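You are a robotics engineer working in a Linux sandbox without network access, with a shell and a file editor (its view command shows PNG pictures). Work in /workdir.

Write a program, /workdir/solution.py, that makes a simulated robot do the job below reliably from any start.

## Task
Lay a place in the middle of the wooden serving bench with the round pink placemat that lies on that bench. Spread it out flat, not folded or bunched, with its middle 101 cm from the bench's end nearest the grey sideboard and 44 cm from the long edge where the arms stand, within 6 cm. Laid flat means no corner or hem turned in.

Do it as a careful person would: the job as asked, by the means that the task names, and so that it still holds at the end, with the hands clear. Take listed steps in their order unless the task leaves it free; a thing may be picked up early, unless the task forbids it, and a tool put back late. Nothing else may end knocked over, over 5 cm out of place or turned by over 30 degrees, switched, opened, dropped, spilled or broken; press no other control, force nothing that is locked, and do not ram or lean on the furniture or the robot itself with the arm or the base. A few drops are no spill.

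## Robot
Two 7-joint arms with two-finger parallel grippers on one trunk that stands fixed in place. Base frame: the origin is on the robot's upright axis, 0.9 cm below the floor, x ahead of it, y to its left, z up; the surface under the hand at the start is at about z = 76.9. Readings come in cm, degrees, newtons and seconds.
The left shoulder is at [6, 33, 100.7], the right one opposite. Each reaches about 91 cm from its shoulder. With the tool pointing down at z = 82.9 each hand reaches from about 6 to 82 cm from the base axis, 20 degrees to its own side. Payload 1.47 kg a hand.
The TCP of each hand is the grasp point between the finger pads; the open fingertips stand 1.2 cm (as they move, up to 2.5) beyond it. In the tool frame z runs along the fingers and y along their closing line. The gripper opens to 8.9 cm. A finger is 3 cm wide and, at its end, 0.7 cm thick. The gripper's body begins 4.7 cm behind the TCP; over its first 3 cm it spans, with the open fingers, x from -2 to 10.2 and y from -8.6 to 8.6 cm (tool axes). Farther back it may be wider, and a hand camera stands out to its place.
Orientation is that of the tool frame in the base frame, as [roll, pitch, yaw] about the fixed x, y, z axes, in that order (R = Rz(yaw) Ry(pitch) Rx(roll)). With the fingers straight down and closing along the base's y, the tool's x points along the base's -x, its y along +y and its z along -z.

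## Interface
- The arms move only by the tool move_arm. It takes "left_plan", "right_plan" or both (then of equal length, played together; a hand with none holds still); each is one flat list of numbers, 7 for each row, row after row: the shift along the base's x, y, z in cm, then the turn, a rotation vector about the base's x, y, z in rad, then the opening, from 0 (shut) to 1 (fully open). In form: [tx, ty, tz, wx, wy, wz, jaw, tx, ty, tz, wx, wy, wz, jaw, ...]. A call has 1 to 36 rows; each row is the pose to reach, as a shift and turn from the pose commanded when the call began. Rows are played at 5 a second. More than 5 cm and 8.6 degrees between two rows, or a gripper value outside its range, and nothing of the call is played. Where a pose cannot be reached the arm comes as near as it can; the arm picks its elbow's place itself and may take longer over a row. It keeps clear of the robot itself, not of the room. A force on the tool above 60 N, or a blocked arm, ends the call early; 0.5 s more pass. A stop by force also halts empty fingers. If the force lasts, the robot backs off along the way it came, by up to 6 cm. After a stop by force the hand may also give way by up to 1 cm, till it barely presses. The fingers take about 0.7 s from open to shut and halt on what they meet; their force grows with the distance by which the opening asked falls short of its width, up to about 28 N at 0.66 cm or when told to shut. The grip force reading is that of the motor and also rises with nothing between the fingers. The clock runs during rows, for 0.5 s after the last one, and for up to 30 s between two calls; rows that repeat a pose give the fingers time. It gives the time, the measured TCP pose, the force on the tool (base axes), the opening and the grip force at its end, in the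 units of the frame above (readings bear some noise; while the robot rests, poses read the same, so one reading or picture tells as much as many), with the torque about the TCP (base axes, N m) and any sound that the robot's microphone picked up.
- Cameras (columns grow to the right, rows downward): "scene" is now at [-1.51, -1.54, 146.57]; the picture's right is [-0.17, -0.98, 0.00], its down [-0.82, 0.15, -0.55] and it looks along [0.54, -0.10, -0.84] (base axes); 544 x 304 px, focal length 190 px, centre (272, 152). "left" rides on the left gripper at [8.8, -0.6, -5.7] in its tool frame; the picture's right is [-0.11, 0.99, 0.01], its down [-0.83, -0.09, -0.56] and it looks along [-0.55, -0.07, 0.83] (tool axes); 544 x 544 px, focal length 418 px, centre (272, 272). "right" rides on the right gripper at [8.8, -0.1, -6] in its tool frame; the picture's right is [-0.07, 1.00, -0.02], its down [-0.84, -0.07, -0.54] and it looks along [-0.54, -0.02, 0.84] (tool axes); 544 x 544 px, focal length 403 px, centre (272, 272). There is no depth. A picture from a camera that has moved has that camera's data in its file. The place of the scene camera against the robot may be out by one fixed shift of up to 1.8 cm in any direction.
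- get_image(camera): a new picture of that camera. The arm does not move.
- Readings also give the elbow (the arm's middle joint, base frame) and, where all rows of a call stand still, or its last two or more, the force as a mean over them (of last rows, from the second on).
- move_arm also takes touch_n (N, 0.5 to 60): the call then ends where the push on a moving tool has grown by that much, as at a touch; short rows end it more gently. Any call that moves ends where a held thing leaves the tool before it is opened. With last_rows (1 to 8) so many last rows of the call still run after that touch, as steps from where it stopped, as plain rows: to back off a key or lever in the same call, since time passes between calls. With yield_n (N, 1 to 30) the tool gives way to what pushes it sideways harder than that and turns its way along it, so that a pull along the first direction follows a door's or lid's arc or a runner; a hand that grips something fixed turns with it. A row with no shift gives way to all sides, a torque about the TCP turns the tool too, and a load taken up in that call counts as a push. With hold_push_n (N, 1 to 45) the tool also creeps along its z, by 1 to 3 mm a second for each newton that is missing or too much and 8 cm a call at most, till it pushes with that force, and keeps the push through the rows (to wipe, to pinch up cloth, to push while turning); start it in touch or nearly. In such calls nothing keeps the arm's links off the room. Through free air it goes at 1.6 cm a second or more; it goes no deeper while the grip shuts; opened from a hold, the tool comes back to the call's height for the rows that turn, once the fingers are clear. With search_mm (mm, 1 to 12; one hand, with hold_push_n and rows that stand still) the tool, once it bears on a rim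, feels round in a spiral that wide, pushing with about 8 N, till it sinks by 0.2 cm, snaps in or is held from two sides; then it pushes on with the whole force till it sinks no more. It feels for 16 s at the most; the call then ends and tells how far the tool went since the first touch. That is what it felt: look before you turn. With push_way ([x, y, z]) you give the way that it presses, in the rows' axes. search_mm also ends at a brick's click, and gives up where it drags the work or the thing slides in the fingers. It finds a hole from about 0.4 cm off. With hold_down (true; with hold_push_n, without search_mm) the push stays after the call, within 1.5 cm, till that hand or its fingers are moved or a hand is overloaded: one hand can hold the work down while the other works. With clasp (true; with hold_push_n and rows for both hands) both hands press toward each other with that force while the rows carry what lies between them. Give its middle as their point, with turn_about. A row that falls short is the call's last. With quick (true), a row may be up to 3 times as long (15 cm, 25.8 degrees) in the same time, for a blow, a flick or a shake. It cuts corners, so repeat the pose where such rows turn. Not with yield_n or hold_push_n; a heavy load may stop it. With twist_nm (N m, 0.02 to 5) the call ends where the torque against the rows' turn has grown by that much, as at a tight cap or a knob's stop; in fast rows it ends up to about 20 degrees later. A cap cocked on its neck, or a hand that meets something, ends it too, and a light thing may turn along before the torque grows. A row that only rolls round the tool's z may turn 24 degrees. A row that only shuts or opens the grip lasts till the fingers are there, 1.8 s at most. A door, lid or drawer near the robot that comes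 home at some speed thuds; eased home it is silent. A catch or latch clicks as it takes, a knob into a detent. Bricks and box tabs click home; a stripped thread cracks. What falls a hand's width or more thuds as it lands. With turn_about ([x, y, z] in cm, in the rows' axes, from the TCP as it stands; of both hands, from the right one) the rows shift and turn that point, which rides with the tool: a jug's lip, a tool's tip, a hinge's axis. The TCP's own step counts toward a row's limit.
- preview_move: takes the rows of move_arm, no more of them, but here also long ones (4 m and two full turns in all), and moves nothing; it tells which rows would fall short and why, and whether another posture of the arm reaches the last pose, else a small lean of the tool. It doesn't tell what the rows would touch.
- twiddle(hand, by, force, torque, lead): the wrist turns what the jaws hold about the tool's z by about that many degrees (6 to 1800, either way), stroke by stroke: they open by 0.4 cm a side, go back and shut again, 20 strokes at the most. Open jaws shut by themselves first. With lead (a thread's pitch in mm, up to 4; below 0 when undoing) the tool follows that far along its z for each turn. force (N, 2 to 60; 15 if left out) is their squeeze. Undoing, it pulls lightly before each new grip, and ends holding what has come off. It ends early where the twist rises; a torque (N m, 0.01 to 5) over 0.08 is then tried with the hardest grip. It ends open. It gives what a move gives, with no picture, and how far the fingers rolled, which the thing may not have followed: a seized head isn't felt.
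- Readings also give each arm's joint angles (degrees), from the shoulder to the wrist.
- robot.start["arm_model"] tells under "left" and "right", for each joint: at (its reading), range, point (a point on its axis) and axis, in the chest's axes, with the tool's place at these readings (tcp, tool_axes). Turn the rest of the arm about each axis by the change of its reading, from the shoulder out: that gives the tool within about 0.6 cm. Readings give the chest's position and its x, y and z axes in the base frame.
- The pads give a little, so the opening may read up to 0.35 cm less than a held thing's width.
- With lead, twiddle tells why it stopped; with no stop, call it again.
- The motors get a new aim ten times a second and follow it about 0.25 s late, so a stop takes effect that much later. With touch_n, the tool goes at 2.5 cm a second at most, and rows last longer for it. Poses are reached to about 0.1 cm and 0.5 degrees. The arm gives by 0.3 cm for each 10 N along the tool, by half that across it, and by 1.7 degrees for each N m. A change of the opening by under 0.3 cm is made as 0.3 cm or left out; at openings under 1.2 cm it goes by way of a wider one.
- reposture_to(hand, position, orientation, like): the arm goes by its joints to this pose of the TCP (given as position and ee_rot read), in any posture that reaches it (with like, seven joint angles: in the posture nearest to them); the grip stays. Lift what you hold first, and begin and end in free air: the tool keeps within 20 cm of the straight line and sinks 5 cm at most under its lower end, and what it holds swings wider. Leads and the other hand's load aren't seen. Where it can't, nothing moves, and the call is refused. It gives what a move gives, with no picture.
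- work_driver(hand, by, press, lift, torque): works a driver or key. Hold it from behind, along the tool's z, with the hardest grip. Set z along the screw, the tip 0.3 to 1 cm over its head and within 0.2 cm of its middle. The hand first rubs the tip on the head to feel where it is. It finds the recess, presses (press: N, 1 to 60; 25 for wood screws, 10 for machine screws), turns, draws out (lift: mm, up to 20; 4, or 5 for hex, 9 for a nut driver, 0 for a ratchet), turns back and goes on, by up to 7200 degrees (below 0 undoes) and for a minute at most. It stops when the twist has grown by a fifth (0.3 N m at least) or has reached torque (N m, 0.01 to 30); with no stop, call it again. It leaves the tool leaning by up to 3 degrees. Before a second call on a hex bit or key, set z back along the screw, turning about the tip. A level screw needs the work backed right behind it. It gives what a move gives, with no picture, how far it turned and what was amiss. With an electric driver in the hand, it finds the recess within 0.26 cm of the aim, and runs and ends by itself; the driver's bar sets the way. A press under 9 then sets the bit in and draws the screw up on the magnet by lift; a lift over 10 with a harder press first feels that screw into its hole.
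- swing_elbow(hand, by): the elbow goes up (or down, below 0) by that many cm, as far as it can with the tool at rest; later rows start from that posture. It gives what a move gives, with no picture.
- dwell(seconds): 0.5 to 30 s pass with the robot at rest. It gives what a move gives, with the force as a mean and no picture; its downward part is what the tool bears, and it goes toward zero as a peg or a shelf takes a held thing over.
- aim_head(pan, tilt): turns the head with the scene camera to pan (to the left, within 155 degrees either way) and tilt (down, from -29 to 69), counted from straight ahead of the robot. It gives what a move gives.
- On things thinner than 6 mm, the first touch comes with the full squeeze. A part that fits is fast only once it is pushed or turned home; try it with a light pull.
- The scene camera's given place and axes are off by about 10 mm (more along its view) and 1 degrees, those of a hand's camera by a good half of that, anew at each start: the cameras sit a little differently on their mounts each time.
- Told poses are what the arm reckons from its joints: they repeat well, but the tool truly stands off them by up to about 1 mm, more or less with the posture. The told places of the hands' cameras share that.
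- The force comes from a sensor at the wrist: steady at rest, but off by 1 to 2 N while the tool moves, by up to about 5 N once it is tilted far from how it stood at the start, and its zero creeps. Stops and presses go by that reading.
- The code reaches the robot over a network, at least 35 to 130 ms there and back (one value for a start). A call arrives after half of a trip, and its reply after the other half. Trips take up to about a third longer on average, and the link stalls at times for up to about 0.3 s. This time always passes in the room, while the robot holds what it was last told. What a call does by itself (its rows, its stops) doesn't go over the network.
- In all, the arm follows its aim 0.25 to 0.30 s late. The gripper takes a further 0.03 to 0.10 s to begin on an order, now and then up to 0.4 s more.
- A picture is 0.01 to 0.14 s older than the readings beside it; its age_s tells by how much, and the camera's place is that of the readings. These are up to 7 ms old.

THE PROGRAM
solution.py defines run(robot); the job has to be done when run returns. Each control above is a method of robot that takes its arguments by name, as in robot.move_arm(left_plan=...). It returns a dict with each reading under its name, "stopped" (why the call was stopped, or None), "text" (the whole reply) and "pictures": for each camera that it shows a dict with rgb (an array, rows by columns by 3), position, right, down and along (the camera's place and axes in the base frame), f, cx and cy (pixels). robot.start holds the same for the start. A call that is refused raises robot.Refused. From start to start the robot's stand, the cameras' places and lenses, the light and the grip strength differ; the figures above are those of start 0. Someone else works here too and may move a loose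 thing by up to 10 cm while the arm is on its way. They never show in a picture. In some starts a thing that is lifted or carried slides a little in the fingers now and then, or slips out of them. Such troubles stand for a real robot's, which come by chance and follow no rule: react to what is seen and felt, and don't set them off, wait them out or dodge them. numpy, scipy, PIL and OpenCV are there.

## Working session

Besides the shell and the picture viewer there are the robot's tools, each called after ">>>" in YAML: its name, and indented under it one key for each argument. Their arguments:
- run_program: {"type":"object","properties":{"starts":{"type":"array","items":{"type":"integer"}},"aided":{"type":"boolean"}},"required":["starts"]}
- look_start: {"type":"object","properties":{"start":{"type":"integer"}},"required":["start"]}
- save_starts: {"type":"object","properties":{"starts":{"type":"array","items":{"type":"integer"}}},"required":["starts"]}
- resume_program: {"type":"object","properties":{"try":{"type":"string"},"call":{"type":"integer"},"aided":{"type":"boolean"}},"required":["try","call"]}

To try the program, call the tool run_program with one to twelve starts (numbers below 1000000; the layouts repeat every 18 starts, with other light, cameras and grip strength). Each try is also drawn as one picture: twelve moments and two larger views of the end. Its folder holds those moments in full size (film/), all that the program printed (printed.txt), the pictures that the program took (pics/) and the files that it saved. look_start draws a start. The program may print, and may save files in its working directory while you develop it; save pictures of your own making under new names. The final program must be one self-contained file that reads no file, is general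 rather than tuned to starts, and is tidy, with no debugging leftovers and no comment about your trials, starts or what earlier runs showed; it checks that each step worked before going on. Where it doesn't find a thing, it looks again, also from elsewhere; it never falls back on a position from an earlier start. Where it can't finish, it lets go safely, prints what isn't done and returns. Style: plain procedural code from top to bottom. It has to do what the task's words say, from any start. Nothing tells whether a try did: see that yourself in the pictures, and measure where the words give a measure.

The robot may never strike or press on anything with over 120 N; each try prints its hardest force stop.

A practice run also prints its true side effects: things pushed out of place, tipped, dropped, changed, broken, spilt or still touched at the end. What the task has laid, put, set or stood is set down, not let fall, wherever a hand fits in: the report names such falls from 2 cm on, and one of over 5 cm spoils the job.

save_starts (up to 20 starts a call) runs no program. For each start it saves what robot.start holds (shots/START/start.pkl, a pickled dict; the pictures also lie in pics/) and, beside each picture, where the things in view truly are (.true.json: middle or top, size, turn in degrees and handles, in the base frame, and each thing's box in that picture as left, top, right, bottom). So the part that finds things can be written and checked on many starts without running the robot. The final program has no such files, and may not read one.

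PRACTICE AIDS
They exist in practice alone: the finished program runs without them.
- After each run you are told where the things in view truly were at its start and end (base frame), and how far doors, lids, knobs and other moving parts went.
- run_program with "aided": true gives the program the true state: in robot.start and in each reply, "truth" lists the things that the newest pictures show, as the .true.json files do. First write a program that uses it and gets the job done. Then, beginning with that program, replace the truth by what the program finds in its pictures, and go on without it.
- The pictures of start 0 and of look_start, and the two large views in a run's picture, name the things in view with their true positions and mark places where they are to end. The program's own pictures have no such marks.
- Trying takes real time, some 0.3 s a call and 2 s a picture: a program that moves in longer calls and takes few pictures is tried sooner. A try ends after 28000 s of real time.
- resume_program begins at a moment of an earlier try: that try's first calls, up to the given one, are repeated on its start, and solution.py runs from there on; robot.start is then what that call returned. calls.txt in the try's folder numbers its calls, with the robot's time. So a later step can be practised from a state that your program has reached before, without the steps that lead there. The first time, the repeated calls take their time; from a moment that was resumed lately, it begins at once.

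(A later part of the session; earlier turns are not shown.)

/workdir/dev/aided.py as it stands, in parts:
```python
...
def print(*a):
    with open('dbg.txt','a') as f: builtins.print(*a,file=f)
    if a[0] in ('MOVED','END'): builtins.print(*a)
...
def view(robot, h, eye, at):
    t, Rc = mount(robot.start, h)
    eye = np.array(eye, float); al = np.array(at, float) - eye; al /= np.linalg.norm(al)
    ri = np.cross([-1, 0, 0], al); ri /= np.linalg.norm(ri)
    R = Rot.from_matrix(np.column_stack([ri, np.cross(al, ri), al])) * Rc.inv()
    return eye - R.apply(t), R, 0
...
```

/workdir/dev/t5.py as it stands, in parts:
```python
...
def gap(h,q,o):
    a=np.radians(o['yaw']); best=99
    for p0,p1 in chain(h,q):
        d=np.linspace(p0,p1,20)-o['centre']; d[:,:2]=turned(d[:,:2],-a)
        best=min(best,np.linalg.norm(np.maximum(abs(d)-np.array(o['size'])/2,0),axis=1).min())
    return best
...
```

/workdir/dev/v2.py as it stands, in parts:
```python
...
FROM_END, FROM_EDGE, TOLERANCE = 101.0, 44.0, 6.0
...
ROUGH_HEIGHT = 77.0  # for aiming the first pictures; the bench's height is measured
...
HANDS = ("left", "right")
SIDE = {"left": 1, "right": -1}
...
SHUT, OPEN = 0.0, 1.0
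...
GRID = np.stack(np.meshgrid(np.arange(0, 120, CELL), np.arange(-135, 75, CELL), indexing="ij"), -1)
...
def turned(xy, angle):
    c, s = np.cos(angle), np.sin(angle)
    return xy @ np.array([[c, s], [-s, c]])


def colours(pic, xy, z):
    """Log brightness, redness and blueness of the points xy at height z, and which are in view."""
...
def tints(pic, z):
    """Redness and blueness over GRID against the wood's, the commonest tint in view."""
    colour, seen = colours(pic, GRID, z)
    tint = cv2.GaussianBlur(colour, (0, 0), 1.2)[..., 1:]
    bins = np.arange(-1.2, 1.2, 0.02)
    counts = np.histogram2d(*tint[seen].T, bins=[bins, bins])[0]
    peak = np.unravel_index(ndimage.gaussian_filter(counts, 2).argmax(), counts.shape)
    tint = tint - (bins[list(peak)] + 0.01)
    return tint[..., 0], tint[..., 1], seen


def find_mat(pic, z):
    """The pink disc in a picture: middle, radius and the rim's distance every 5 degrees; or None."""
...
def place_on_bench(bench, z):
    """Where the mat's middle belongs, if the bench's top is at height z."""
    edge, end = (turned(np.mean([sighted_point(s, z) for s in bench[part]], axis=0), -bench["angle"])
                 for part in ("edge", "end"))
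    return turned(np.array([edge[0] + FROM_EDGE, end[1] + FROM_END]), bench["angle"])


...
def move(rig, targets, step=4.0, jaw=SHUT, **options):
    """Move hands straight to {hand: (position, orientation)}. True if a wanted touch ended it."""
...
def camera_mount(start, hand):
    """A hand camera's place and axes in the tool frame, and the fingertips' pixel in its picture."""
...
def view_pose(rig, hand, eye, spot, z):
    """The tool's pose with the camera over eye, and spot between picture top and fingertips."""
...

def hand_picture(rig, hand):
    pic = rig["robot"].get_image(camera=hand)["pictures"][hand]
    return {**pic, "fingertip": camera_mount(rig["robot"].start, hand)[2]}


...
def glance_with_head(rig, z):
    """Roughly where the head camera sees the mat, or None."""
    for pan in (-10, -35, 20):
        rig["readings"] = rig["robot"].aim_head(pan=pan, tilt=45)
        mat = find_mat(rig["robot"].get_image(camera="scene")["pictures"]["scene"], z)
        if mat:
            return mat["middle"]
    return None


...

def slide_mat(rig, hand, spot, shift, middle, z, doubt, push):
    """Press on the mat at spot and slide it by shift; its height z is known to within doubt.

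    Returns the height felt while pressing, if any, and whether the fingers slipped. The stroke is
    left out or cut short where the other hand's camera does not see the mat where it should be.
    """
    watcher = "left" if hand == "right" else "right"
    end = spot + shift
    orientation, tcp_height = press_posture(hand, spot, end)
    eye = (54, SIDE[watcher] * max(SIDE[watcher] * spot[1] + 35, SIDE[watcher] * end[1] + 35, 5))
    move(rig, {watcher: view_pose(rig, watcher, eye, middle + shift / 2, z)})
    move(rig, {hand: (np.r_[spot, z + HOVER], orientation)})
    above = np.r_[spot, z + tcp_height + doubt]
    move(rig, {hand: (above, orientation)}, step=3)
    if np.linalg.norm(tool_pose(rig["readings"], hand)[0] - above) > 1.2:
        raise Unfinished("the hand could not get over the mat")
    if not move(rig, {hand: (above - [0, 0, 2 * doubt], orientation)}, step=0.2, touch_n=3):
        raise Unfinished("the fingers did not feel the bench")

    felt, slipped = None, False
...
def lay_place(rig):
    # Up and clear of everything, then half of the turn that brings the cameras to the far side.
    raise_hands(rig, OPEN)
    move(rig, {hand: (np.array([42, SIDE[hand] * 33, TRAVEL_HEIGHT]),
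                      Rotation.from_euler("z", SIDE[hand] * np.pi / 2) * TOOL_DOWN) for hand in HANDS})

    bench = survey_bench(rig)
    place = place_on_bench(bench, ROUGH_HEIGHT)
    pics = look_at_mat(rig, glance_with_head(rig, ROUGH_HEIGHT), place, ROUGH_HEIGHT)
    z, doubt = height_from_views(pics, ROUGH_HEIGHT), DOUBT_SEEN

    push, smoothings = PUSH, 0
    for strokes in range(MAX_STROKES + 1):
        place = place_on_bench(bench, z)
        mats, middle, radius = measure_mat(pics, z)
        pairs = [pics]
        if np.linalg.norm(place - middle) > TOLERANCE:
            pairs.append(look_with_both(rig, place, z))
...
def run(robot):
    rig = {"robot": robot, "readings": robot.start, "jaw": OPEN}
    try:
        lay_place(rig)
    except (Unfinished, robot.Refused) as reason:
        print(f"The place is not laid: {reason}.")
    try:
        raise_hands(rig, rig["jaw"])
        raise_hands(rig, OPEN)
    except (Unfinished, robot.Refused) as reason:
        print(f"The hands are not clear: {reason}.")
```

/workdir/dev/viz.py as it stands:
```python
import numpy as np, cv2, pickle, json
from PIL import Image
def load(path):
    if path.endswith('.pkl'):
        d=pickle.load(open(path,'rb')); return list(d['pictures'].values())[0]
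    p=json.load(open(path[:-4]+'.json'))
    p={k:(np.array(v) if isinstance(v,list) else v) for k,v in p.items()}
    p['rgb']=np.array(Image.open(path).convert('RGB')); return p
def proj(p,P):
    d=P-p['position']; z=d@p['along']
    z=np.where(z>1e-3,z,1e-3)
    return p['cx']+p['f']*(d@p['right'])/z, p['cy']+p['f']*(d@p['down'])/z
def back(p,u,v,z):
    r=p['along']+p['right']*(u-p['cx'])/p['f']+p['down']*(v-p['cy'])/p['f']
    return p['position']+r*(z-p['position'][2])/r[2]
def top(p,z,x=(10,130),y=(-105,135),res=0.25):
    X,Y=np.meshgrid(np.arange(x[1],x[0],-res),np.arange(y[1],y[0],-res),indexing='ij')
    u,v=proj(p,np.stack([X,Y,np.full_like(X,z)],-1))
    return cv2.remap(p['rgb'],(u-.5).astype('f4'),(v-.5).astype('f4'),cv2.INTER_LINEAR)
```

>>> run_program:
  starts: [3,4,5,6,7,8,9,11]

```text
start 3: the program ran to its end; ended at 184 s after 93 calls; force stops 0; side effects: none; picture: runs/012_start3/film.png
truly, at the start (base frame, cm): round placemat middle [74.7, -28.4, 75.4], its own corners [[88.7, -40.5, 75.4], [86.8, -14.4, 75.4], [60.7, -16.3, 75.4], [62.6, -42.5, 75.4]], 100% lying open; serving bench middle top [71.7, 19.0, 75.3], turned 94.0 degrees; flamingo figure middle [44.4, -16.4, 87.7], turned 109.0 degrees; plastic cup middle [45.8, -2.6, 80.3], turned 143.0 degrees; succulent middle [39.6, -28.4, 80.5], turned 130.0 degrees; plastic cup middle [36.5, 23.1, 80.3], turned 118.0 degrees; plastic cup middle [48.1, 11.9, 80.3], turned 124.0 degrees; plastic cup middle [37.8, 34.2, 80.3], turned 38.0 degrees; water jug middle [37.2, 50.5, 85.8], turned 114.0 degrees
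truly, at the end (base frame, cm): round placemat middle [72.1, 20.3, 75.4], its own corners [[85.0, 7.0, 75.4], [85.4, 33.1, 75.4], [59.2, 33.6, 75.4], [58.8, 7.4, 75.4]], 100% lying open; serving bench middle top [71.7, 19.0, 75.3], turned 94.0 degrees
scenario {1: (10, 0)}
stroke right mid [ 73.9 -28.8] spot [ 73.9 -26.8] shift [-0.4 14.8] push 4.5 reach 70.7 (None, False)
stroke right mid [ 82.6 -28.6] spot [ 77.7 -28.9] shift [-6.3 -0.5] push 4.5 reach 71.8 (np.float64(75.50137784091051), np.False_)
stroke right mid [ 77.3 -29.1] spot [ 77.1 -27.1] shift [-1.7 16.6] push 4.5 reach 73.0 (np.float64(75.40068055300831), np.False_)
stroke left mid [ 75.5 -12.7] spot [74.2  0.3] shift [-3.2 32.3] push 4.5 reach 75.6 (np.float64(75.37030313979733), np.False_)
The mat lies flat, its middle 101.3 cm from the bench's end and 43.7 cm from its near edge.

start 4: the program ran to its end; ended at 133 s after 77 calls; force stops 0; side effects: none; picture: runs/012_start4/film.png
truly, at the start (base frame, cm): round placemat middle [63.9, -41.5, 76.7], its own corners [[76.1, -55.4, 76.7], [77.9, -29.3, 76.7], [51.8, -27.5, 76.7], [50.0, -53.7, 76.7]], 100% lying open; serving bench middle top [67.7, 5.9, 76.6], turned 86.0 degrees; flamingo figure middle [36.4, -22.8, 89.0], turned 103.0 degrees; plastic cup middle [36.3, 12.0, 81.6], turned 133.0 degrees; plastic cup middle [34.5, 1.6, 81.6], turned 100.0 degrees; plastic cup middle [37.5, 28.4, 81.6], turned 143.0 degrees; plastic cup middle [40.5, -12.0, 81.6], turned 94.0 degrees; water jug middle [38.0, 42.0, 87.1], turned 106.0 degrees; succulent middle [28.4, -40.7, 81.8], turned 134.0 degrees; bud vase middle [33.9, -51.6, 84.1], turned 80.0 degrees
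truly, at the end (base frame, cm): round placemat middle [68.1, 5.4, 76.7], its own corners [[79.9, -8.8, 76.7], [82.4, 17.2, 76.7], [56.3, 19.7, 76.7], [53.8, -6.3, 76.7]], 100% lying open; serving bench middle top [67.7, 5.9, 76.6], turned 86.0 degrees; flamingo figure middle [36.4, -22.8, 89.0], turned 103.0 degrees
scenario {1: (0, -10)}
stroke right mid [ 64.5 -41. ] spot [ 64.7 -39. ] shift [ 1.2 15.6] push 4.5 reach 60.7 (None, False)
stroke right mid [ 64.5 -51.4] spot [ 64.6 -49.4] shift [ 1.7 25.9] push 4.5 reach 61.0 (np.float64(76.69), np.False_)
stroke left mid [ 65.6 -24.5] spot [ 66.9 -11.6] shift [ 3.2 30.6] push 4.5 reach 75.5 (np.float64(76.67030313979731), np.False_)
The mat lies flat, its middle 101.1 cm from the bench's end and 43.5 cm from its near edge.

start 5: the program ran to its end; ended at 136 s after 74 calls; force stops 0; side effects: none; picture: runs/012_start5/film.png
truly, at the start (base frame, cm): round placemat middle [66.6, -43.3, 76.4], its own corners [[78.8, -57.1, 76.4], [80.5, -31.0, 76.4], [54.4, -29.3, 76.4], [52.7, -55.5, 76.4]], 100% lying open; serving bench middle top [70.2, 4.1, 76.3], turned 86.0 degrees; flamingo figure middle [36.8, -24.7, 88.8], turned 120.0 degrees; plastic cup middle [35.9, 12.1, 81.3], turned 114.0 degrees; plastic cup middle [38.8, -1.2, 81.3], turned 88.0 degrees; plastic cup middle [46.7, 26.4, 81.3], turned 48.0 degrees; succulent middle [38.0, -44.4, 81.6], turned 55.0 degrees; plastic cup middle [37.6, -11.2, 81.3], turned 122.0 degrees; water jug middle [40.4, 40.1, 86.8], turned 106.0 degrees; bud vase middle [27.9, -59.3, 83.8], turned 130.0 degrees
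truly, at the end (base frame, cm): round placemat middle [70.9, 4.9, 76.4], its own corners [[83.2, -8.9, 76.4], [84.6, 17.2, 76.4], [58.5, 18.6, 76.4], [57.1, -7.5, 76.4]], 100% lying open; serving bench middle top [70.2, 4.1, 76.3], turned 86.0 degrees; flamingo figure middle [36.8, -24.7, 88.8], turned 120.0 degrees
truly, parts that move: lantern button slides from 0 (shut) to 2 (open) mm: -0 at the start, -0 to -0 on the way, -0 at the end; lantern handle turns from -95 (shut) to 95 (open) degrees: -80.3 at the start, -80.3 to -80.3 on the way, -80.3 at the end
scenario {1: (7, -7)}
stroke right mid [ 66.4 -43.3] spot [ 66.6 -41.3] shift [ 2.3 23.2] push 4.5 reach 64.6 (np.float64(76.48), False)
stroke right mid [ 67.7 -32.3] spot [ 67.9 -30.3] shift [ 0.9 11. ] push 4.5 reach 64.3 (np.float64(76.48), np.False_)
stroke left mid [ 68.7 -21.4] spot [69.8 -8.4] shift [ 2.2 25.8] push 4.5 reach 76.0 (np.float64(76.45545816406846), np.False_)
The mat lies flat, its middle 101.2 cm from the bench's end and 44.0 cm from its near edge.

start 6: the program ran to its end; ended at 170 s after 90 calls; force stops 0; side effects: none; picture: runs/012_start6/film.png
truly, at the start (base frame, cm): round placemat middle [67.8, -32.3, 76.1], its own corners [[81.4, -44.8, 76.1], [80.3, -18.7, 76.1], [54.1, -19.8, 76.1], [55.2, -45.9, 76.1]], 100% lying open; serving bench middle top [66.2, 15.2, 76.0], turned 92.0 degrees; flamingo figure middle [34.5, -13.0, 88.5], turned 129.0 degrees; plastic cup middle [36.3, 7.2, 81.0], turned 82.0 degrees; plastic cup middle [33.6, 23.3, 81.0], turned 141.0 degrees; plastic cup middle [40.5, -2.5, 81.0], turned 87.0 degrees; succulent middle [37.5, -36.1, 81.3], turned 137.0 degrees; plastic cup middle [37.7, 34.6, 81.0], turned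 134.0 degrees; water jug middle [32.8, 47.8, 86.5], turned 112.0 degrees; bud vase middle [35.7, -52.7, 83.5], turned 59.0 degrees
truly, at the end (base frame, cm): round placemat middle [66.5, 14.9, 76.1], its own corners [[80.1, 2.3, 76.1], [79.1, 28.4, 76.1], [52.9, 27.4, 76.1], [53.9, 1.3, 76.1]], 100% lying open; serving bench middle top [66.2, 15.2, 76.0], turned 92.0 degrees; flamingo figure middle [34.5, -13.0, 88.5], turned 129.0 degrees
scenario {1: (-4, 3)}
stroke right mid [ 67.9 -32. ] spot [ 67.8 -30. ] shift [-0.2  7.5] push 4.5 reach 62.5 (None, False)
stroke right mid [ 63.9 -29.1] spot [ 65.9 -28.9] shift [4.9 0.3] push 4.5 reach 64.9 (np.float64(76.19), np.False_)
stroke right mid [ 68.6 -28.7] spot [ 68.5 -26.7] shift [-0.2  5.2] push 4.5 reach 63.3 (np.float64(76.17), np.False_)
stroke left mid [ 68.5 -23.6] spot [ 67.9 -10.8] shift [-1.8 38.6] push 4.5 reach 75.8 (np.float64(76.15030313979733), np.False_)
The mat lies flat, its middle 101.2 cm from the bench's end and 43.9 cm from its near edge.

start 7: the program ran to its end; ended at 183 s after 105 calls; force stops 0; side effects: none; picture: runs/012_start7/film.png
truly, at the start (base frame, cm): round placemat middle [74.4, -33.5, 75.1], its own corners [[88.3, -45.8, 75.1], [86.7, -19.7, 75.1], [60.6, -21.2, 75.1], [62.1, -47.4, 75.1]], 100% lying open; serving bench middle top [72.1, 13.9, 75.0], turned 93.0 degrees; plastic cup middle [40.7, 16.6, 80.0], turned 68.0 degrees; plastic cup middle [37.0, 7.4, 80.0], turned 152.0 degrees; flamingo figure middle [35.8, -18.7, 87.5], turned 113.0 degrees; plastic cup middle [38.9, -3.8, 80.0], turned 56.0 degrees; plastic cup middle [35.8, 28.9, 80.0], turned 72.0 degrees; succulent middle [43.7, -36.6, 80.3], turned 141.0 degrees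; bud vase middle [42.9, -46.9, 82.5], turned 132.0 degrees; water jug middle [38.1, 45.9, 85.5], turned 113.0 degrees
truly, at the end (base frame, cm): round placemat middle [72.4, 13.8, 75.1], its own corners [[84.9, 0.1, 75.1], [86.0, 26.2, 75.1], [59.9, 27.4, 75.1], [58.8, 1.2, 75.1]], 100% lying open; serving bench middle top [72.1, 13.9, 75.0], turned 93.0 degrees
scenario {2: (6, -8)}
stroke right mid [ 74.4 -32.2] spot [ 74.3 -30.2] shift [-0.7 16.9] push 4.5 reach 70.4 (np.float64(75.03971854831602), np.False_)
stroke left mid [ 73.1 -15.2] spot [72.8 -2.2] shift [-0.6 30.2] push 4.5 reach 75.5 (None, False)
stroke right mid [ 78.9 -22.9] spot [ 76.9 -23. ] shift [-4.4 -0.2] push 4.5 reach 71.6 (np.float64(75.0213778409105), np.False_)
stroke right mid [ 74.7 -23.1] spot [ 74.6 -21.1] shift [-0.5  8.4] push 4.5 reach 71.0 (np.float64(75.04276346193885), np.False_)
stroke left mid [ 74.1 -14.8] spot [73.4 -1.9] shift [-1.7 29.8] push 4.5 reach 75.9 (np.float64(75.07545816406846), np.False_)
The mat lies flat, its middle 101.1 cm from the bench's end and 43.8 cm from its near edge.

start 8: the program ran to its end; ended at 90 s after 51 calls; force stops 0; side effects: none; picture: runs/012_start8/film.png
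truly, at the start (base frame, cm): round placemat middle [71.8, -30.0, 76.5], its own corners [[86.2, -41.6, 76.5], [83.5, -15.6, 76.5], [57.5, -18.3, 76.5], [60.2, -44.3, 76.5]], 100% lying open; serving bench middle top [67.4, 17.3, 76.4], turned 96.0 degrees; flamingo figure middle [39.7, -17.7, 88.8], turned 100.0 degrees; plastic cup middle [38.1, 16.6, 81.4], turned 54.0 degrees; plastic cup middle [45.6, -3.9, 81.4], turned 132.0 degrees; plastic cup middle [43.0, 7.4, 81.4], turned 70.0 degrees; plastic cup middle [33.6, 26.1, 81.4], turned 41.0 degrees; succulent middle [41.7, -37.9, 81.6], turned 152.0 degrees; water jug middle [32.1, 47.9, 86.9], turned 116.0 degrees; bud vase middle [43.5, -48.4, 83.9], turned 64.0 degrees
truly, at the end (base frame, cm): round placemat middle [67.6, 16.7, 76.5], its own corners [[81.2, 4.2, 76.5], [80.2, 30.3, 76.5], [54.0, 29.2, 76.5], [55.1, 3.1, 76.5]], 100% lying open; serving bench middle top [67.4, 17.3, 76.4], turned 96.0 degrees; flamingo figure middle [39.7, -17.7, 88.8], turned 100.0 degrees
scenario {'push': 1}
stroke right mid [ 72.5 -31.4] spot [ 72.3 -29.4] shift [-1.2 11. ] push 1 reach 66.8 (np.float64(76.55917368739851), np.False_)
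stroke left mid [ 71.  -21.8] spot [69.9 -8.9] shift [-2.9 37.1] push 1 reach 76.4 (np.float64(76.46149793991977), np.False_)
The mat lies flat, its middle 101.1 cm from the bench's end and 44.0 cm from its near edge.

start 9: the program ran to its end; ended at 157 s after 90 calls; force stops 0; side effects: none; picture: runs/012_start9/film.png
truly, at the start (base frame, cm): round placemat middle [63.3, -43.3, 75.3], its own corners [[74.9, -57.7, 75.3], [77.7, -31.7, 75.3], [51.7, -28.9, 75.3], [48.9, -55.0, 75.3]], 100% lying open; serving bench middle top [68.9, 3.8, 75.2], turned 84.0 degrees; flamingo figure middle [36.4, -20.5, 87.6], turned 155.0 degrees; plastic cup middle [42.2, 1.8, 80.2], turned 98.0 degrees; plastic cup middle [35.2, 15.5, 80.2], turned 46.0 degrees; plastic cup middle [45.2, 23.4, 80.2], turned 101.0 degrees; plastic cup middle [42.4, -11.7, 80.2], turned 115.0 degrees; succulent middle [25.2, -40.5, 80.4], turned 72.0 degrees; bud vase middle [30.3, -50.6, 82.7], turned 40.0 degrees; water jug middle [40.7, 41.0, 85.7], turned 104.0 degrees
truly, at the end (base frame, cm): round placemat middle [69.1, 3.9, 75.3], its own corners [[80.0, -11.0, 75.3], [84.0, 14.8, 75.3], [58.2, 18.9, 75.3], [54.1, -7.0, 75.3]], 100% lying open; serving bench middle top [68.9, 3.8, 75.2], turned 84.0 degrees; flamingo figure middle [36.4, -20.5, 87.6], turned 155.0 degrees
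scenario {2: (10, 0)}
stroke right mid [ 63.5 -43.5] spot [ 63.7 -41.5] shift [ 2.3 18.8] push 4.5 reach 60.9 (np.float64(75.31), np.False_)
stroke left mid [ 65.8 -24.4] spot [ 67.4 -11.5] shift [ 3.6 28.2] push 4.5 reach 75.9 (None, False)
stroke right mid [ 75.6 -24.4] spot [ 73.6 -24.2] shift [-9.   0.9] push 4.5 reach 68.2 (np.float64(75.27877964064915), np.False_)
stroke left mid [ 66.6 -23.7] spot [ 67.9 -10.7] shift [ 2.8 27.4] push 4.5 reach 75.8 (np.float64(75.26030313979732), np.False_)
The mat lies flat, its middle 101.1 cm from the bench's end and 43.9 cm from its near edge.

start 11: the program ran to its end; ended at 91 s after 51 calls; force stops 0; side effects: none; picture: runs/012_start11/film.png
truly, at the start (base frame, cm): round placemat middle [67.1, -38.3, 76.1], its own corners [[79.6, -52.0, 76.1], [80.7, -25.9, 76.1], [54.6, -24.7, 76.1], [53.4, -50.8, 76.1]], 100% lying open; serving bench middle top [69.7, 9.1, 76.0], turned 87.0 degrees; plastic cup middle [43.0, 3.7, 81.0], turned 109.0 degrees; plastic cup middle [45.6, 19.6, 81.0], turned 97.0 degrees; flamingo figure middle [33.3, -18.3, 88.5], turned 79.0 degrees; succulent middle [35.2, -39.3, 81.3], turned 50.0 degrees; plastic cup middle [44.0, 30.3, 81.0], turned 92.0 degrees; plastic cup middle [43.3, -8.0, 81.0], turned 60.0 degrees; bud vase middle [36.7, -55.7, 83.5], turned 70.0 degrees; water jug middle [39.2, 44.5, 86.5], turned 107.0 degrees
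truly, at the end (base frame, cm): round placemat middle [69.1, 9.2, 76.1], its own corners [[81.7, -4.3, 76.1], [82.6, 21.8, 76.1], [56.5, 22.8, 76.1], [55.6, -3.4, 76.1]], 100% lying open; serving bench middle top [69.7, 9.1, 76.0], turned 87.0 degrees
scenario {}
stroke right mid [ 67.2 -38.1] spot [ 67.3 -36.1] shift [ 0.6 15.1] push 4.5 reach 63.1 (np.float64(76.05), np.False_)
stroke left mid [ 67.8 -22.9] spot [68.5 -9.8] shift [ 1.5 32.2] push 4.5 reach 75.7 (np.float64(76.14030313979734), np.False_)
The mat lies flat, its middle 101.2 cm from the bench's end and 43.8 cm from its near edge.
```

```bash
cd /workdir && cp dev/v2.py solution.py && cat dev/sheet.py && ls runs/012_start5/pics | grep png | tr '\n' ' ' && python3 dev/sheet.py runs/012_start5 76.4
```

```text
import sys,glob; sys.path.insert(0,'dev'); sys.path.insert(0,'.')
from viz import *; import solution as so
run=sys.argv[1]; z=float(sys.argv[2]); s=run.split('start')[1].strip('/')
st=pickle.load(open(f'shots/{s}/start.pkl','rb'))
ims=[]
for f in sorted(glob.glob(run+'/pics/*.png')):
    cam=f.split('_')[-1][:-4]
    if cam=='scene' or '/000_' in f: continue
    p=load(f); p['fingertip']=tip=so.camera_mount(st,cam)[2]; im=p['rgb'].copy()
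    cv2.polylines(im,[np.int32([tip+[-55-.45*250,250],tip+[-48,-15],tip+[48,-15],tip+[55+.45*250,250]])],False,(255,255,0),2)
    m=so.find_mat(p,z)
    if m:
        for i,r in enumerate(m['rim']):
            if np.isfinite(r):
                a=np.radians(5*i+2.5); u,v=proj(p,np.r_[m['middle']+r*np.array([np.cos(a),np.sin(a)]),z]); cv2.circle(im,(int(u),int(v)),3,(0,0,255),-1)
    ims.append(cv2.resize(im,(250,250),interpolation=cv2.INTER_AREA))
while len(ims)%7: ims.append(ims[0]*0)
Image.fromarray(np.vstack([np.hstack(ims[i:i+7]) for i in range(0,len(ims),7)])).save('pics/m.png')
000_left.png 000_right.png 000_scene.png 005_left.png 006_right.png 009_left.png 010_right.png 012_scene.png 014_left.png 015_right.png 018_left.png 019_right.png 027_left.png 031_left.png 032_right.png 039_left.png 043_left.png 047_left.png 048_right.png 050_left.png 051_right.png 058_left.png 062_left.png 066_left.png 067_right.png 069_left.png 070_right.png 077_right.png 081_right.png 083_right.png 086_right.png 090_left.png 091_right.png 
```

View /workdir/pics/m.png

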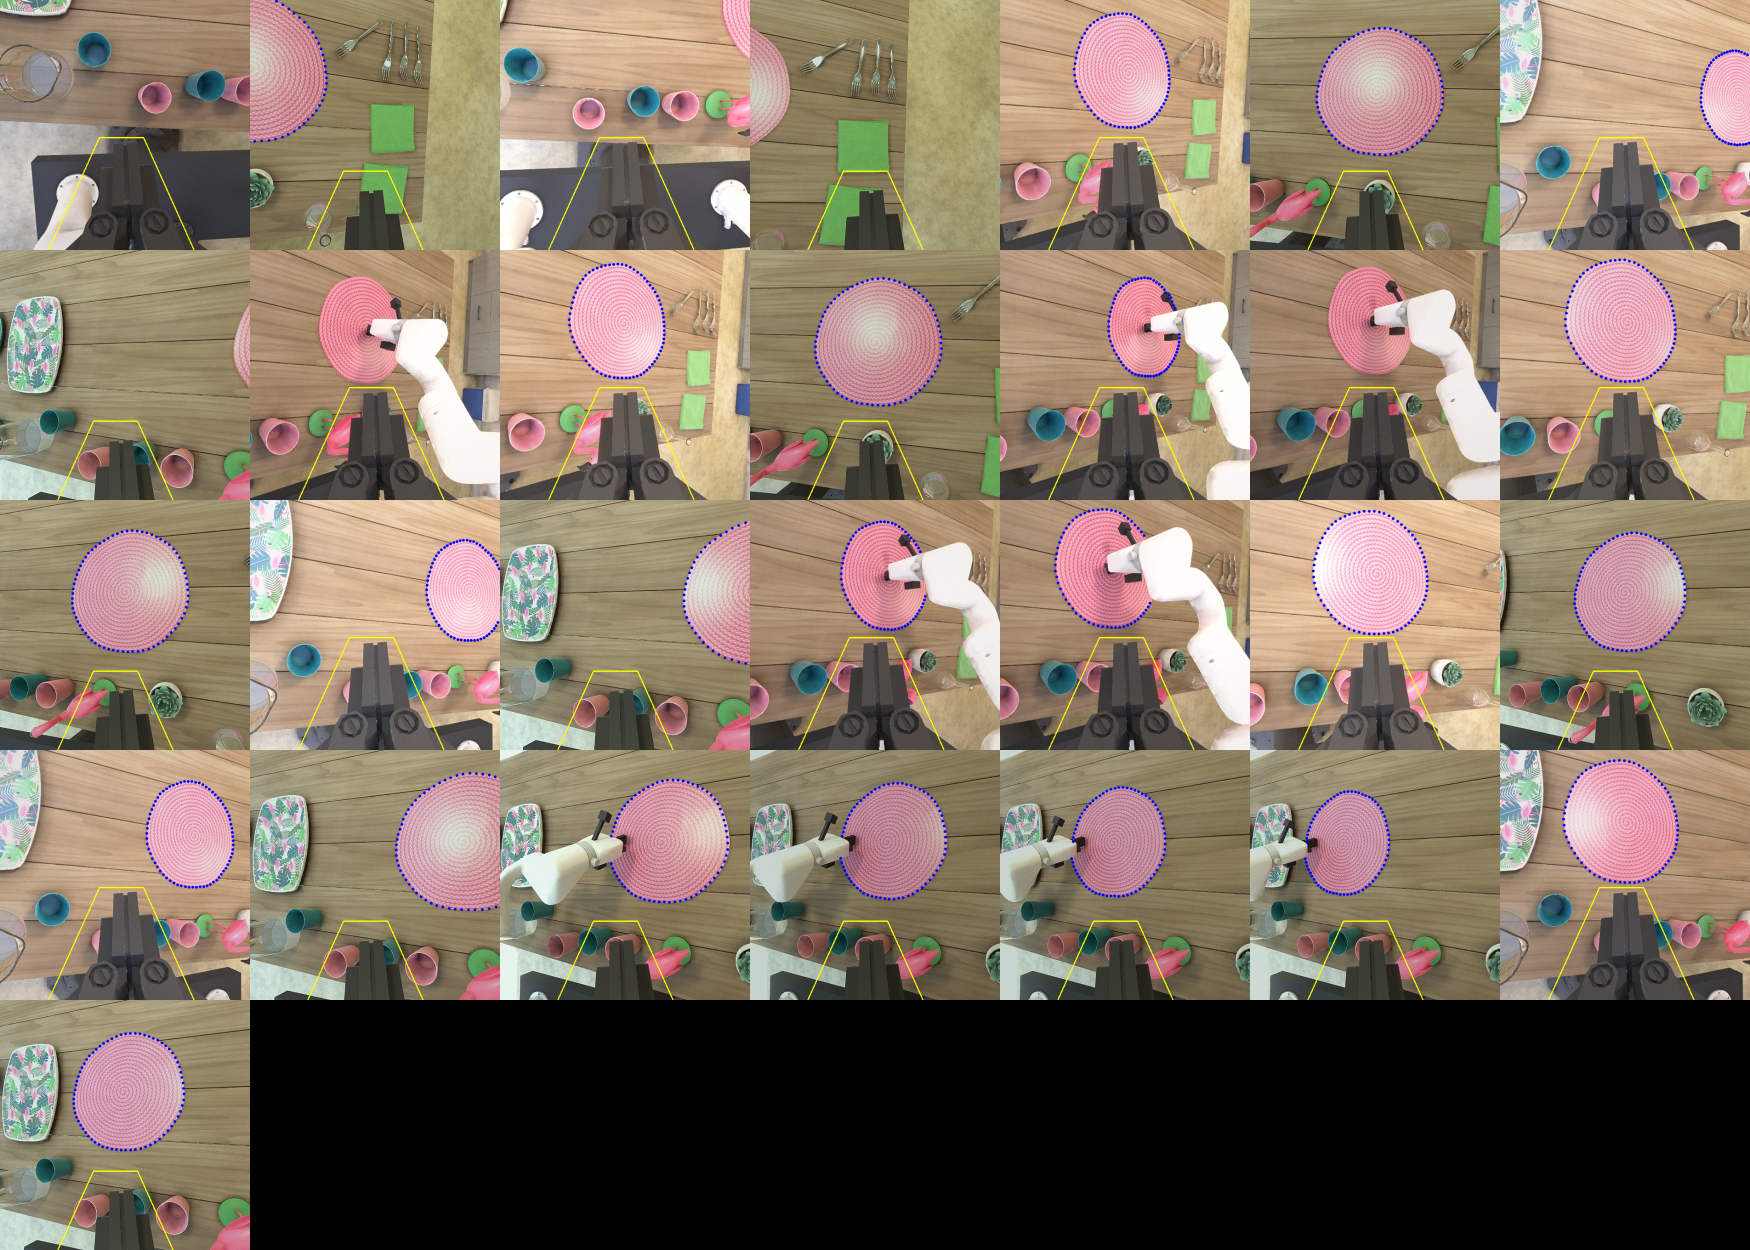

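```bash
cd /workdir && cat > dev/t6.py <<'E'
import sys,glob; sys.path.insert(0,'dev'); sys.path.insert(0,'.')
from viz import *; import v2 as so
from scipy import ndimage
np.set_printoptions(precision=2,suppress=True,linewidth=200)
run='runs/012_start5'; z=76.4
st=pickle.load(open(f'shots/5/start.pkl','rb'))
for n in ['014','027','039','043','058','062','066']:
    p=load(f'{run}/pics/{n}_left.png'); p['fingertip']=so.camera_mount(st,'left')[2]
    colour, seen = so.colours(p, so.GRID, z)
    tint = cv2.GaussianBlur(colour, (0, 0), 1.2)[..., 1:]
    bins = np.arange(-1.2, 1.2, 0.02)
    c = ndimage.gaussian_filter(np.histogram2d(*tint[seen].T, bins=[bins, bins])[0],2)
    pk=np.argwhere((c==ndimage.maximum_filter(c,5))&(c>0.15*c.max()))
    print(n,[(bins[k].round(2).tolist(),int(c[tuple(k)]), int(np.exp(np.median(colour[...,0][seen&(np.linalg.norm(tint-bins[k]-.01,axis=-1)<.05)])))) for k in sorted(pk,key=lambda k:-c[tuple(k)])])
E
python3 dev/t6.py
```

```text
014 [([0.16, -0.24], 2017, 169), ([0.3, 0.08], 380, 209)]
027 [([0.0, -0.02], 1725, 257), ([0.18, -0.26], 1640, 143), ([0.5, 0.08], 283, 181)]
039 [([0.18, -0.24], 1994, 150), ([0.0, -0.02], 1843, 261)]
043 [([0.0, -0.02], 2097, 244), ([0.18, -0.24], 1742, 135)]
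058 [([0.18, -0.24], 1932, 142), ([0.0, -0.02], 1316, 246)]
062 [([0.18, -0.26], 1759, 138), ([0.0, -0.02], 1698, 257), ([0.48, 0.12], 267, 178)]
066 [([0.18, -0.22], 1818, 185), ([0.24, 0.08], 366, 228)]
```

```bash
cd /workdir && cat > dev/t7.py <<'E'
import sys,glob; sys.path.insert(0,'dev'); sys.path.insert(0,'.')
from viz import *; import v2 as so
from scipy import ndimage
np.set_printoptions(precision=2,suppress=True,linewidth=200)
bins = np.arange(-1.2, 1.2, 0.02)
for run in sorted(glob.glob('runs/01[12]_start*')):
  s=run.split('start')[1]; st=pickle.load(open(f'shots/{s}/start.pkl','rb'))
  for cam in so.HANDS:
    tot=0; out=[]; dev=[]; marg=[]; marg1=[]
    for f in sorted(glob.glob(f'{run}/pics/*_{cam}.png'))[1:]:
        p=load(f); p['fingertip']=so.camera_mount(st,cam)[2]
        colour, seen = so.colours(p, so.GRID, 77)
        tint = cv2.GaussianBlur(colour, (0, 0), 1.2)[..., 1:]
        c = ndimage.gaussian_filter(np.histogram2d(*tint[seen].T, bins=[bins, bins])[0],2)
        tot=tot+c
        def pk(c):
            k=sorted(np.argwhere((c==ndimage.maximum_filter(c,5))&(c>0.001*c.max())),key=lambda k:-c[tuple(k)])
            o=[q for q in k if np.linalg.norm(q-k[0])>6]
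            return bins[k[0]], c[tuple(o[0])]/c.max()
        a,m1=pk(c); b,m=pk(tot)
        dev.append(abs(a-b).max()); marg.append(m); marg1.append(m1)
    print(run[5:],cam[0],b,'dev',' '.join('%d'%round(100*d) for d in dev),'| rival single %.2f sum %.2f'%(max(marg1[2:]),max(marg[2:])))
E
python3 dev/t7.py
```

```text
011_start11 l [ 0.12 -0.18] dev 0 2 12 0 14 16 0 2 2 0 | rival single 0.90 sum 0.98
011_start11 r [ 0.16 -0.14] dev 0 0 14 4 2 2 2 2 2 2 2 | rival single 0.98 sum 0.93
011_start231 l [ 0.12 -0.34] dev 0 0 14 2 12 12 12 2 2 2 | rival single 0.97 sum 0.81
011_start231 r [ 0.14 -0.18] dev 0 0 12 4 0 2 2 2 2 2 0 | rival single 0.62 sum 0.99
011_start3 l [ 0.16 -0.14] dev 0 0 2 2 0 14 14 2 2 0 | rival single 0.95 sum 0.62
011_start3 r [ 0.18 -0.22] dev 0 0 4 2 2 0 0 2 2 2 0 | rival single 0.65 sum 0.28
012_start11 l [ 0.14 -0.18] dev 0 2 12 0 14 16 0 2 2 2 | rival single 0.90 sum 0.98
012_start11 r [ 0.16 -0.14] dev 0 0 14 4 2 2 2 2 2 2 2 | rival single 0.96 sum 0.94
012_start3 l [ 0.16 -0.14] dev 0 0 2 2 4 2 2 0 2 2 2 2 2 2 0 0 2 2 2 2 | rival single 0.92 sum 0.38
012_start3 r [ 0.18 -0.22] dev 0 0 4 2 2 2 2 2 2 2 2 2 4 4 0 0 | rival single 0.53 sum 0.24
012_start4 l [ 0.26 -0.26] dev 0 0 4 0 14 24 2 2 2 4 2 2 26 28 2 4 2 | rival single 0.98 sum 0.68
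012_start4 r [ 0.2  -0.26] dev 0 0 12 4 0 0 4 2 2 6 6 6 0 4 | rival single 0.79 sum 0.94
012_start5 l [ 0.16 -0.22] dev 0 0 2 2 20 2 2 22 0 2 2 2 2 2 2 | rival single 0.97 sum 0.58
012_start5 r [ 0.08 -0.26] dev 0 0 2 6 0 2 4 2 2 4 2 2 2 2 | rival single 0.43 sum 0.21
012_start6 l [ 0.16 -0.2 ] dev 0 0 2 0 2 2 0 0 0 2 0 0 0 2 0 0 0 2 2 | rival single 0.95 sum 0.45
012_start6 r [ 0.12 -0.18] dev 0 0 4 2 2 2 2 2 2 2 2 2 4 4 2 0 2 | rival single 0.79 sum 0.33
012_start7 l [ 0.12 -0.26] dev 0 0 2 2 2 2 2 0 2 0 0 0 0 2 0 0 0 2 0 0 0 2 0 | rival single 0.93 sum 0.58
012_start7 r [ 0.18 -0.24] dev 0 0 8 6 2 2 2 0 2 0 2 0 2 0 0 0 0 0 0 | rival single 0.46 sum 0.20
012_start8 l [ 0.24 -0.14] dev 0 0 2 2 2 2 2 2 0 | rival single 0.95 sum 0.39
012_start8 r [ 0.12 -0.16] dev 0 2 4 2 2 2 2 2 2 2 2 2 | rival single 0.78 sum 0.11
012_start9 l [ 0.2 -0.2] dev 0 2 0 0 2 2 2 2 2 2 2 2 2 0 2 2 0 2 2 | rival single 0.77 sum 0.45
012_start9 r [ 0.22 -0.2 ] dev 0 2 2 0 0 0 2 2 0 0 0 0 0 0 0 0 0 | rival single 0.58 sum 0.21
```

```bash
cd /workdir && cat > dev/t8.py <<'E'
import sys,glob,json; sys.path.insert(0,'dev'); sys.path.insert(0,'.')
from viz import *; import v2 as so
from scipy import ndimage
np.set_printoptions(precision=2,suppress=True,linewidth=200)
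bins = np.arange(-1.2, 1.2, 0.02)
def pk(c):
    k=sorted(np.argwhere((c==ndimage.maximum_filter(c,5))&(c>0.001*c.max())),key=lambda k:-c[tuple(k)])
    o=[q for q in k if np.linalg.norm(q-k[0])>5]
    return bins[k[0]], c[tuple(o[0])]/c.max()
for run in sorted(glob.glob('runs/01[12]_start*')):
  s=run.split('start')[1]; st=pickle.load(open(f'shots/{s}/start.pkl','rb'))
  t=[o for o in json.load(open(glob.glob(f'shots/{s}/pics/*scene.true.json')[0]))['things'] if 'bench' in o['name']][0]
  loc=so.turned(so.GRID-t['top'][:2],-np.radians(t['yaw']-90)); top=(abs(loc[...,0])<44)&(abs(loc[...,1])<101)
  F=sorted(glob.glob(f'{run}/pics/*.png')); num=lambda f:int(f.split('/')[-1][:3])
  F=[f for f in F if num(f)>12]; N={num(f) for f in F}
  for cam in so.HANDS:
    R={'clear':[], 'watch':[]}
    for f in F:
        if cam not in f: continue
        p=load(f); p['fingertip']=so.camera_mount(st,cam)[2]
        colour, seen = so.colours(p, so.GRID, 77)
        tint = cv2.GaussianBlur(colour, (0, 0), 1.2)[..., 1:]
        r=[pk(ndimage.gaussian_filter(np.histogram2d(*tint[m].T, bins=[bins, bins])[0],2)) for m in (seen,seen&top)]
        R['clear' if (num(f)+1 in N or num(f)-1 in N) else 'watch'].append([r[0][1],r[1][1],*r[1][0]])
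    c,w=np.array(R['clear']),np.array(R['watch'])
    print(run[5:],cam[0],'clear rival all/top',c[:,:2].max(0),'watch',w[:,:2].max(0),'tint range clear',np.ptp(c[:,2:],axis=0),'both',np.ptp(np.r_[c,w][:,2:],axis=0))
E
python3 dev/t8.py
```

```text
011_start11 l clear rival all/top [0.9  0.21] watch [0.64 0.59] tint range clear [0.02 0.04] both [0.02 0.04]
011_start11 r clear rival all/top [0.59 0.5 ] watch [0.98 0.52] tint range clear [0.04 0.06] both [0.04 0.06]
011_start231 l clear rival all/top [0.9 0.2] watch [0.97 0.41] tint range clear [0.02 0.04] both [0.02 0.04]
011_start231 r clear rival all/top [0.38 0.37] watch [0.62 0.3 ] tint range clear [0.04 0.04] both [0.04 0.04]
011_start3 l clear rival all/top [0.2 0.2] watch [0.95 0.47] tint range clear [0.02 0.04] both [0.02 0.06]
011_start3 r clear rival all/top [0.35 0.35] watch [0.65 0.3 ] tint range clear [0.02 0.04] both [0.02 0.06]
012_start11 l clear rival all/top [0.9  0.21] watch [0.63 0.59] tint range clear [0.02 0.04] both [0.04 0.04]
012_start11 r clear rival all/top [0.61 0.51] watch [0.96 0.51] tint range clear [0.04 0.06] both [0.04 0.06]
012_start3 l clear rival all/top [0.21 0.21] watch [0.92 0.45] tint range clear [0.02 0.04] both [0.02 0.06]
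012_start3 r clear rival all/top [0.33 0.33] watch [0.53 0.29] tint range clear [0.02 0.04] both [0.02 0.06]
012_start4 l clear rival all/top [0.93 0.28] watch [0.98 0.73] tint range clear [0.02 0.06] both [0.04 0.08]
012_start4 r clear rival all/top [0.5  0.45] watch [0.79 0.37] tint range clear [0.04 0.06] both [0.06 0.08]
012_start5 l clear rival all/top [0.26 0.26] watch [0.97 0.77] tint range clear [0.02 0.04] both [0.02 0.06]
012_start5 r clear rival all/top [0.33 0.33] watch [0.43 0.24] tint range clear [0.02 0.04] both [0.02 0.06]
012_start6 l clear rival all/top [0.21 0.22] watch [0.95 0.64] tint range clear [0.02 0.02] both [0.02 0.04]
012_start6 r clear rival all/top [0.5 0.5] watch [0.79 0.41] tint range clear [0.04 0.04] both [0.04 0.06]
012_start7 l clear rival all/top [0.19 0.19] watch [0.93 0.48] tint range clear [0.02 0.02] both [0.02 0.04]
012_start7 r clear rival all/top [0.31 0.32] watch [0.46 0.24] tint range clear [0.02 0.04] both [0.02 0.04]
012_start8 l clear rival all/top [0.24 0.24] watch [0.95 0.67] tint range clear [0.04 0.04] both [0.04 0.06]
012_start8 r clear rival all/top [0.43 0.43] watch [0.78 0.29] tint range clear [0.02 0.04] both [0.04 0.06]
012_start9 l clear rival all/top [0.17 0.18] watch [0.77 0.46] tint range clear [0.02 0.02] both [0.02 0.04]
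012_start9 r clear rival all/top [0.29 0.25] watch [0.58 0.3 ] tint range clear [0.02 0.02] both [0.02 0.04]
```

```bash
cd /workdir && python3 - <<'E'
s=open('dev/v2.py').read()
def rep(a,b,n=1):
    global s
    assert s.count(a)==n,(a,s.count(a))
    s=s.replace(a,b)
rep('''    """Redness and blueness over GRID against the wood's, the commonest tint in view."""''',
    '''    """Redness and blueness over GRID against the wood's: the least blue common tint on the bench."""''')
rep('''    counts = np.histogram2d(*tint[seen].T, bins=[bins, bins])[0]
    peak = np.unravel_index(ndimage.gaussian_filter(counts, 2).argmax(), counts.shape)
    tint = tint - (bins[list(peak)] + 0.01)
''','''    counts = ndimage.gaussian_filter(np.histogram2d(*tint[seen & pic["bench_top"]].T, bins=[bins, bins])[0], 2)
    common = np.argwhere((counts == ndimage.maximum_filter(counts, 9)) & (counts >= 0.5 * counts.max()))
    tint = tint - (bins[common[common[:, 1].argmin()]] + 0.01)
''')
rep('''def hand_picture(rig, hand):
    pic = rig["robot"].get_image(camera=hand)["pictures"][hand]
    return {**pic, "fingertip": camera_mount(rig["robot"].start, hand)[2]}
''','''def take_picture(rig, camera):
    """A new picture, with the bench top's cells in GRID and, from a hand, the fingertips' pixel."""
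    pic = {**rig["robot"].get_image(camera=camera)["pictures"][camera], "bench_top": rig["bench_top"]}
    if camera in HANDS:
        pic["fingertip"] = camera_mount(rig["robot"].start, camera)[2]
    return pic
''')
s=s.replace('hand_picture(','take_picture(')
rep('''find_mat(rig["robot"].get_image(camera="scene")["pictures"]["scene"], z)''','''find_mat(take_picture(rig, "scene"), z)''')
rep('''def slide_mat(''','''def watch_mat(rig, watcher, eye, spot, z):
    """The mat as the idle hand sees it, if need be from farther off; or None."""
    mat = find_mat(take_picture(rig, watcher), z)
    if mat is None:
        move(rig, {watcher: view_pose(rig, watcher, eye + [-5, SIDE[watcher] * 8], spot, z)})
        mat = find_mat(take_picture(rig, watcher), z)
    return mat


def slide_mat(''')
rep('''    eye = (54, SIDE[watcher] * max(SIDE[watcher] * spot[1] + 35, SIDE[watcher] * end[1] + 35, 5))
    move(rig, {watcher: view_pose(rig, watcher, eye, middle + shift / 2, z)})
''','''    eye = np.array([54, SIDE[watcher] * max(SIDE[watcher] * spot[1] + 35, SIDE[watcher] * end[1] + 35, 5)])
    halfway = middle + shift / 2
    move(rig, {watcher: view_pose(rig, watcher, eye, halfway, z)})
''')
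rep("    before = find_mat(take_picture(rig, watcher), z)\n","    before = watch_mat(rig, watcher, eye, halfway, z)\n")
rep("            mat = find_mat(take_picture(rig, watcher), z)\n","            mat = watch_mat(rig, watcher, eye, halfway, z)\n")
rep('''    place = place_on_bench(bench, ROUGH_HEIGHT)
''','''    place = place_on_bench(bench, ROUGH_HEIGHT)
    rig["bench_top"] = (abs(turned(GRID - place, -bench["angle"])) < [FROM_EDGE, FROM_END]).all(-1)
''')
rep('''"jaw": OPEN}''','''"jaw": OPEN, "bench_top": None}''')
open('dev/v3.py','w').write(s)
E
cat > dev/t9.py <<'E'
import sys,glob,json; sys.path.insert(0,'dev'); sys.path.insert(0,'.')
from viz import *; import v2, v3 as so
from multiprocessing import Pool
np.set_printoptions(precision=2,suppress=True,linewidth=200)
def top_of(s):
    T=json.load(open(glob.glob(f'shots/{s}/pics/*scene.true.json')[0]))['things']
    t=[o for o in T if 'bench' in o['name']][0]
    return (abs(so.turned(so.GRID-t['top'][:2],-np.radians(t['yaw']-90)))<[44,101]).all(-1),t['top'][2]
def one(run):
  s=run.split('start')[1]; st=pickle.load(open(f'shots/{s}/start.pkl','rb')); top,z=top_of(s)
  o=''; d=[]; cov=[]
  for f in sorted(glob.glob(f'{run}/pics/*.png')):
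    if int(f.split('/')[-1][:3])<11: continue
    cam=f.split('_')[-1][:-4]; p=load(f); p['bench_top']=top
    if cam!='scene': p['fingertip']=so.camera_mount(st,cam)[2]
    a,b=v2.find_mat(p,z),so.find_mat(p,z)
    o+={(1,1):'=',(0,0):'.',(0,1):'+',(1,0):'-'}[bool(a),bool(b)]
    if a and b: d.append(np.linalg.norm(a['middle']-b['middle'])); cov.append(np.isfinite(b['rim']).mean()-np.isfinite(a['rim']).mean())
  return f'{run[5:]} {o} max diff {max(d):.2f} rim gain {min(cov):.2f}..{max(cov):.2f}'
with Pool(4) as P: print('\n'.join(P.map(one,sorted(glob.glob('runs/01[12]_start*')))))
E
python3 dev/t9.py
```

```text
011_start11 ====.============= max diff 0.08 rim gain 0.00..0.06
011_start231 ====.============= max diff 0.06 rim gain 0.00..0.00
011_start3 ====.============= max diff 0.08 rim gain 0.00..0.03
012_start11 ====.============= max diff 0.07 rim gain 0.00..0.07
012_start3 ====.========.=====.============= max diff 0.07 rim gain -0.01..0.00
012_start4 ====.=======..============== max diff 0.20 rim gain -0.01..0.15
012_start5 ====.+===+================ max diff 0.01 rim gain 0.00..0.00
012_start6 ====.========.=====.=====.======= max diff 0.02 rim gain -0.01..0.00
012_start7 ====.===============.=====.============ max diff 0.05 rim gain 0.00..0.00
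012_start8 ====.=====.======= max diff 0.05 rim gain -0.03..0.00
012_start9 ====.============================ max diff 0.05 rim gain -0.01..0.00
```

```bash
cd /workdir && cat > dev/t10.py <<'E'
import sys,glob,json; sys.path.insert(0,'dev')
from t5 import *
for run in sorted(glob.glob(sys.argv[1])):
    s=run.split('start')[1]
    T=json.load(open(glob.glob(f'shots/{s}/pics/*scene.true.json')[0]))['things']
    L=pickle.load(open(run+'/moves.pkl','rb')); G={}
    st=pickle.load(open(f'shots/{s}/start.pkl','rb'))
    for i,(a,b) in enumerate(zip(L,L[1:])):
        if b['tag']!='own': continue
        for h in ('left','right'):
            for u in (.25,.5,.75,1):
                q=(1-u)*np.array(a[h+'_joint angles'])+u*np.array(b[h+'_joint angles'])
                for ob in T:
                    if 'foot_top_z' in ob:
                        g=gap(h,q,ob)
                        if g<G.get(ob['name'],(99,))[0]: G[ob['name']]=(round(float(g),1),h[0],i+1,u)
    F=max(np.linalg.norm(l[h+'_contact_force']) for l in L for h in ('left','right'))
    print(run[5:],{k[:8]:v for k,v in G.items() if v[0]<17},'max force %.1f'%F)
E
python3 dev/t10.py 'runs/012_start*'
```

```text
012_start11 {'plastic ': (12.7, 'l', 22, 1), 'flamingo': (12.7, 'r', 11, 0.25), 'water ju': (10.2, 'l', 23, 1)} max force 7.4
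012_start3 {'flamingo': (6.9, 'r', 39, 1), 'plastic ': (13.2, 'l', 48, 0.75), 'water ju': (11.1, 'l', 50, 1)} max force 20.8
012_start4 {'flamingo': (12.4, 'r', 27, 1), 'water ju': (9.9, 'l', 39, 1)} max force 7.6
012_start5 {'flamingo': (11.5, 'r', 18, 0.5), 'plastic ': (12.6, 'l', 38, 1), 'water ju': (8.5, 'l', 38, 1)} max force 7.1
012_start6 {'flamingo': (14.2, 'r', 17, 1), 'plastic ': (13.8, 'l', 47, 1), 'water ju': (10.7, 'l', 47, 1)} max force 8.8
012_start7 {'plastic ': (16.0, 'l', 55, 0.75), 'flamingo': (11.9, 'r', 36, 1), 'water ju': (9.7, 'l', 56, 1)} max force 7.7
012_start8 {'flamingo': (11.7, 'r', 11, 1), 'plastic ': (12.9, 'l', 19, 1), 'water ju': (10.2, 'l', 23, 1)} max force 3.6
012_start9 {'flamingo': (9.4, 'r', 36, 1), 'plastic ': (13.4, 'l', 47, 0.5), 'water ju': (9.6, 'l', 47, 1)} max force 7.3
```

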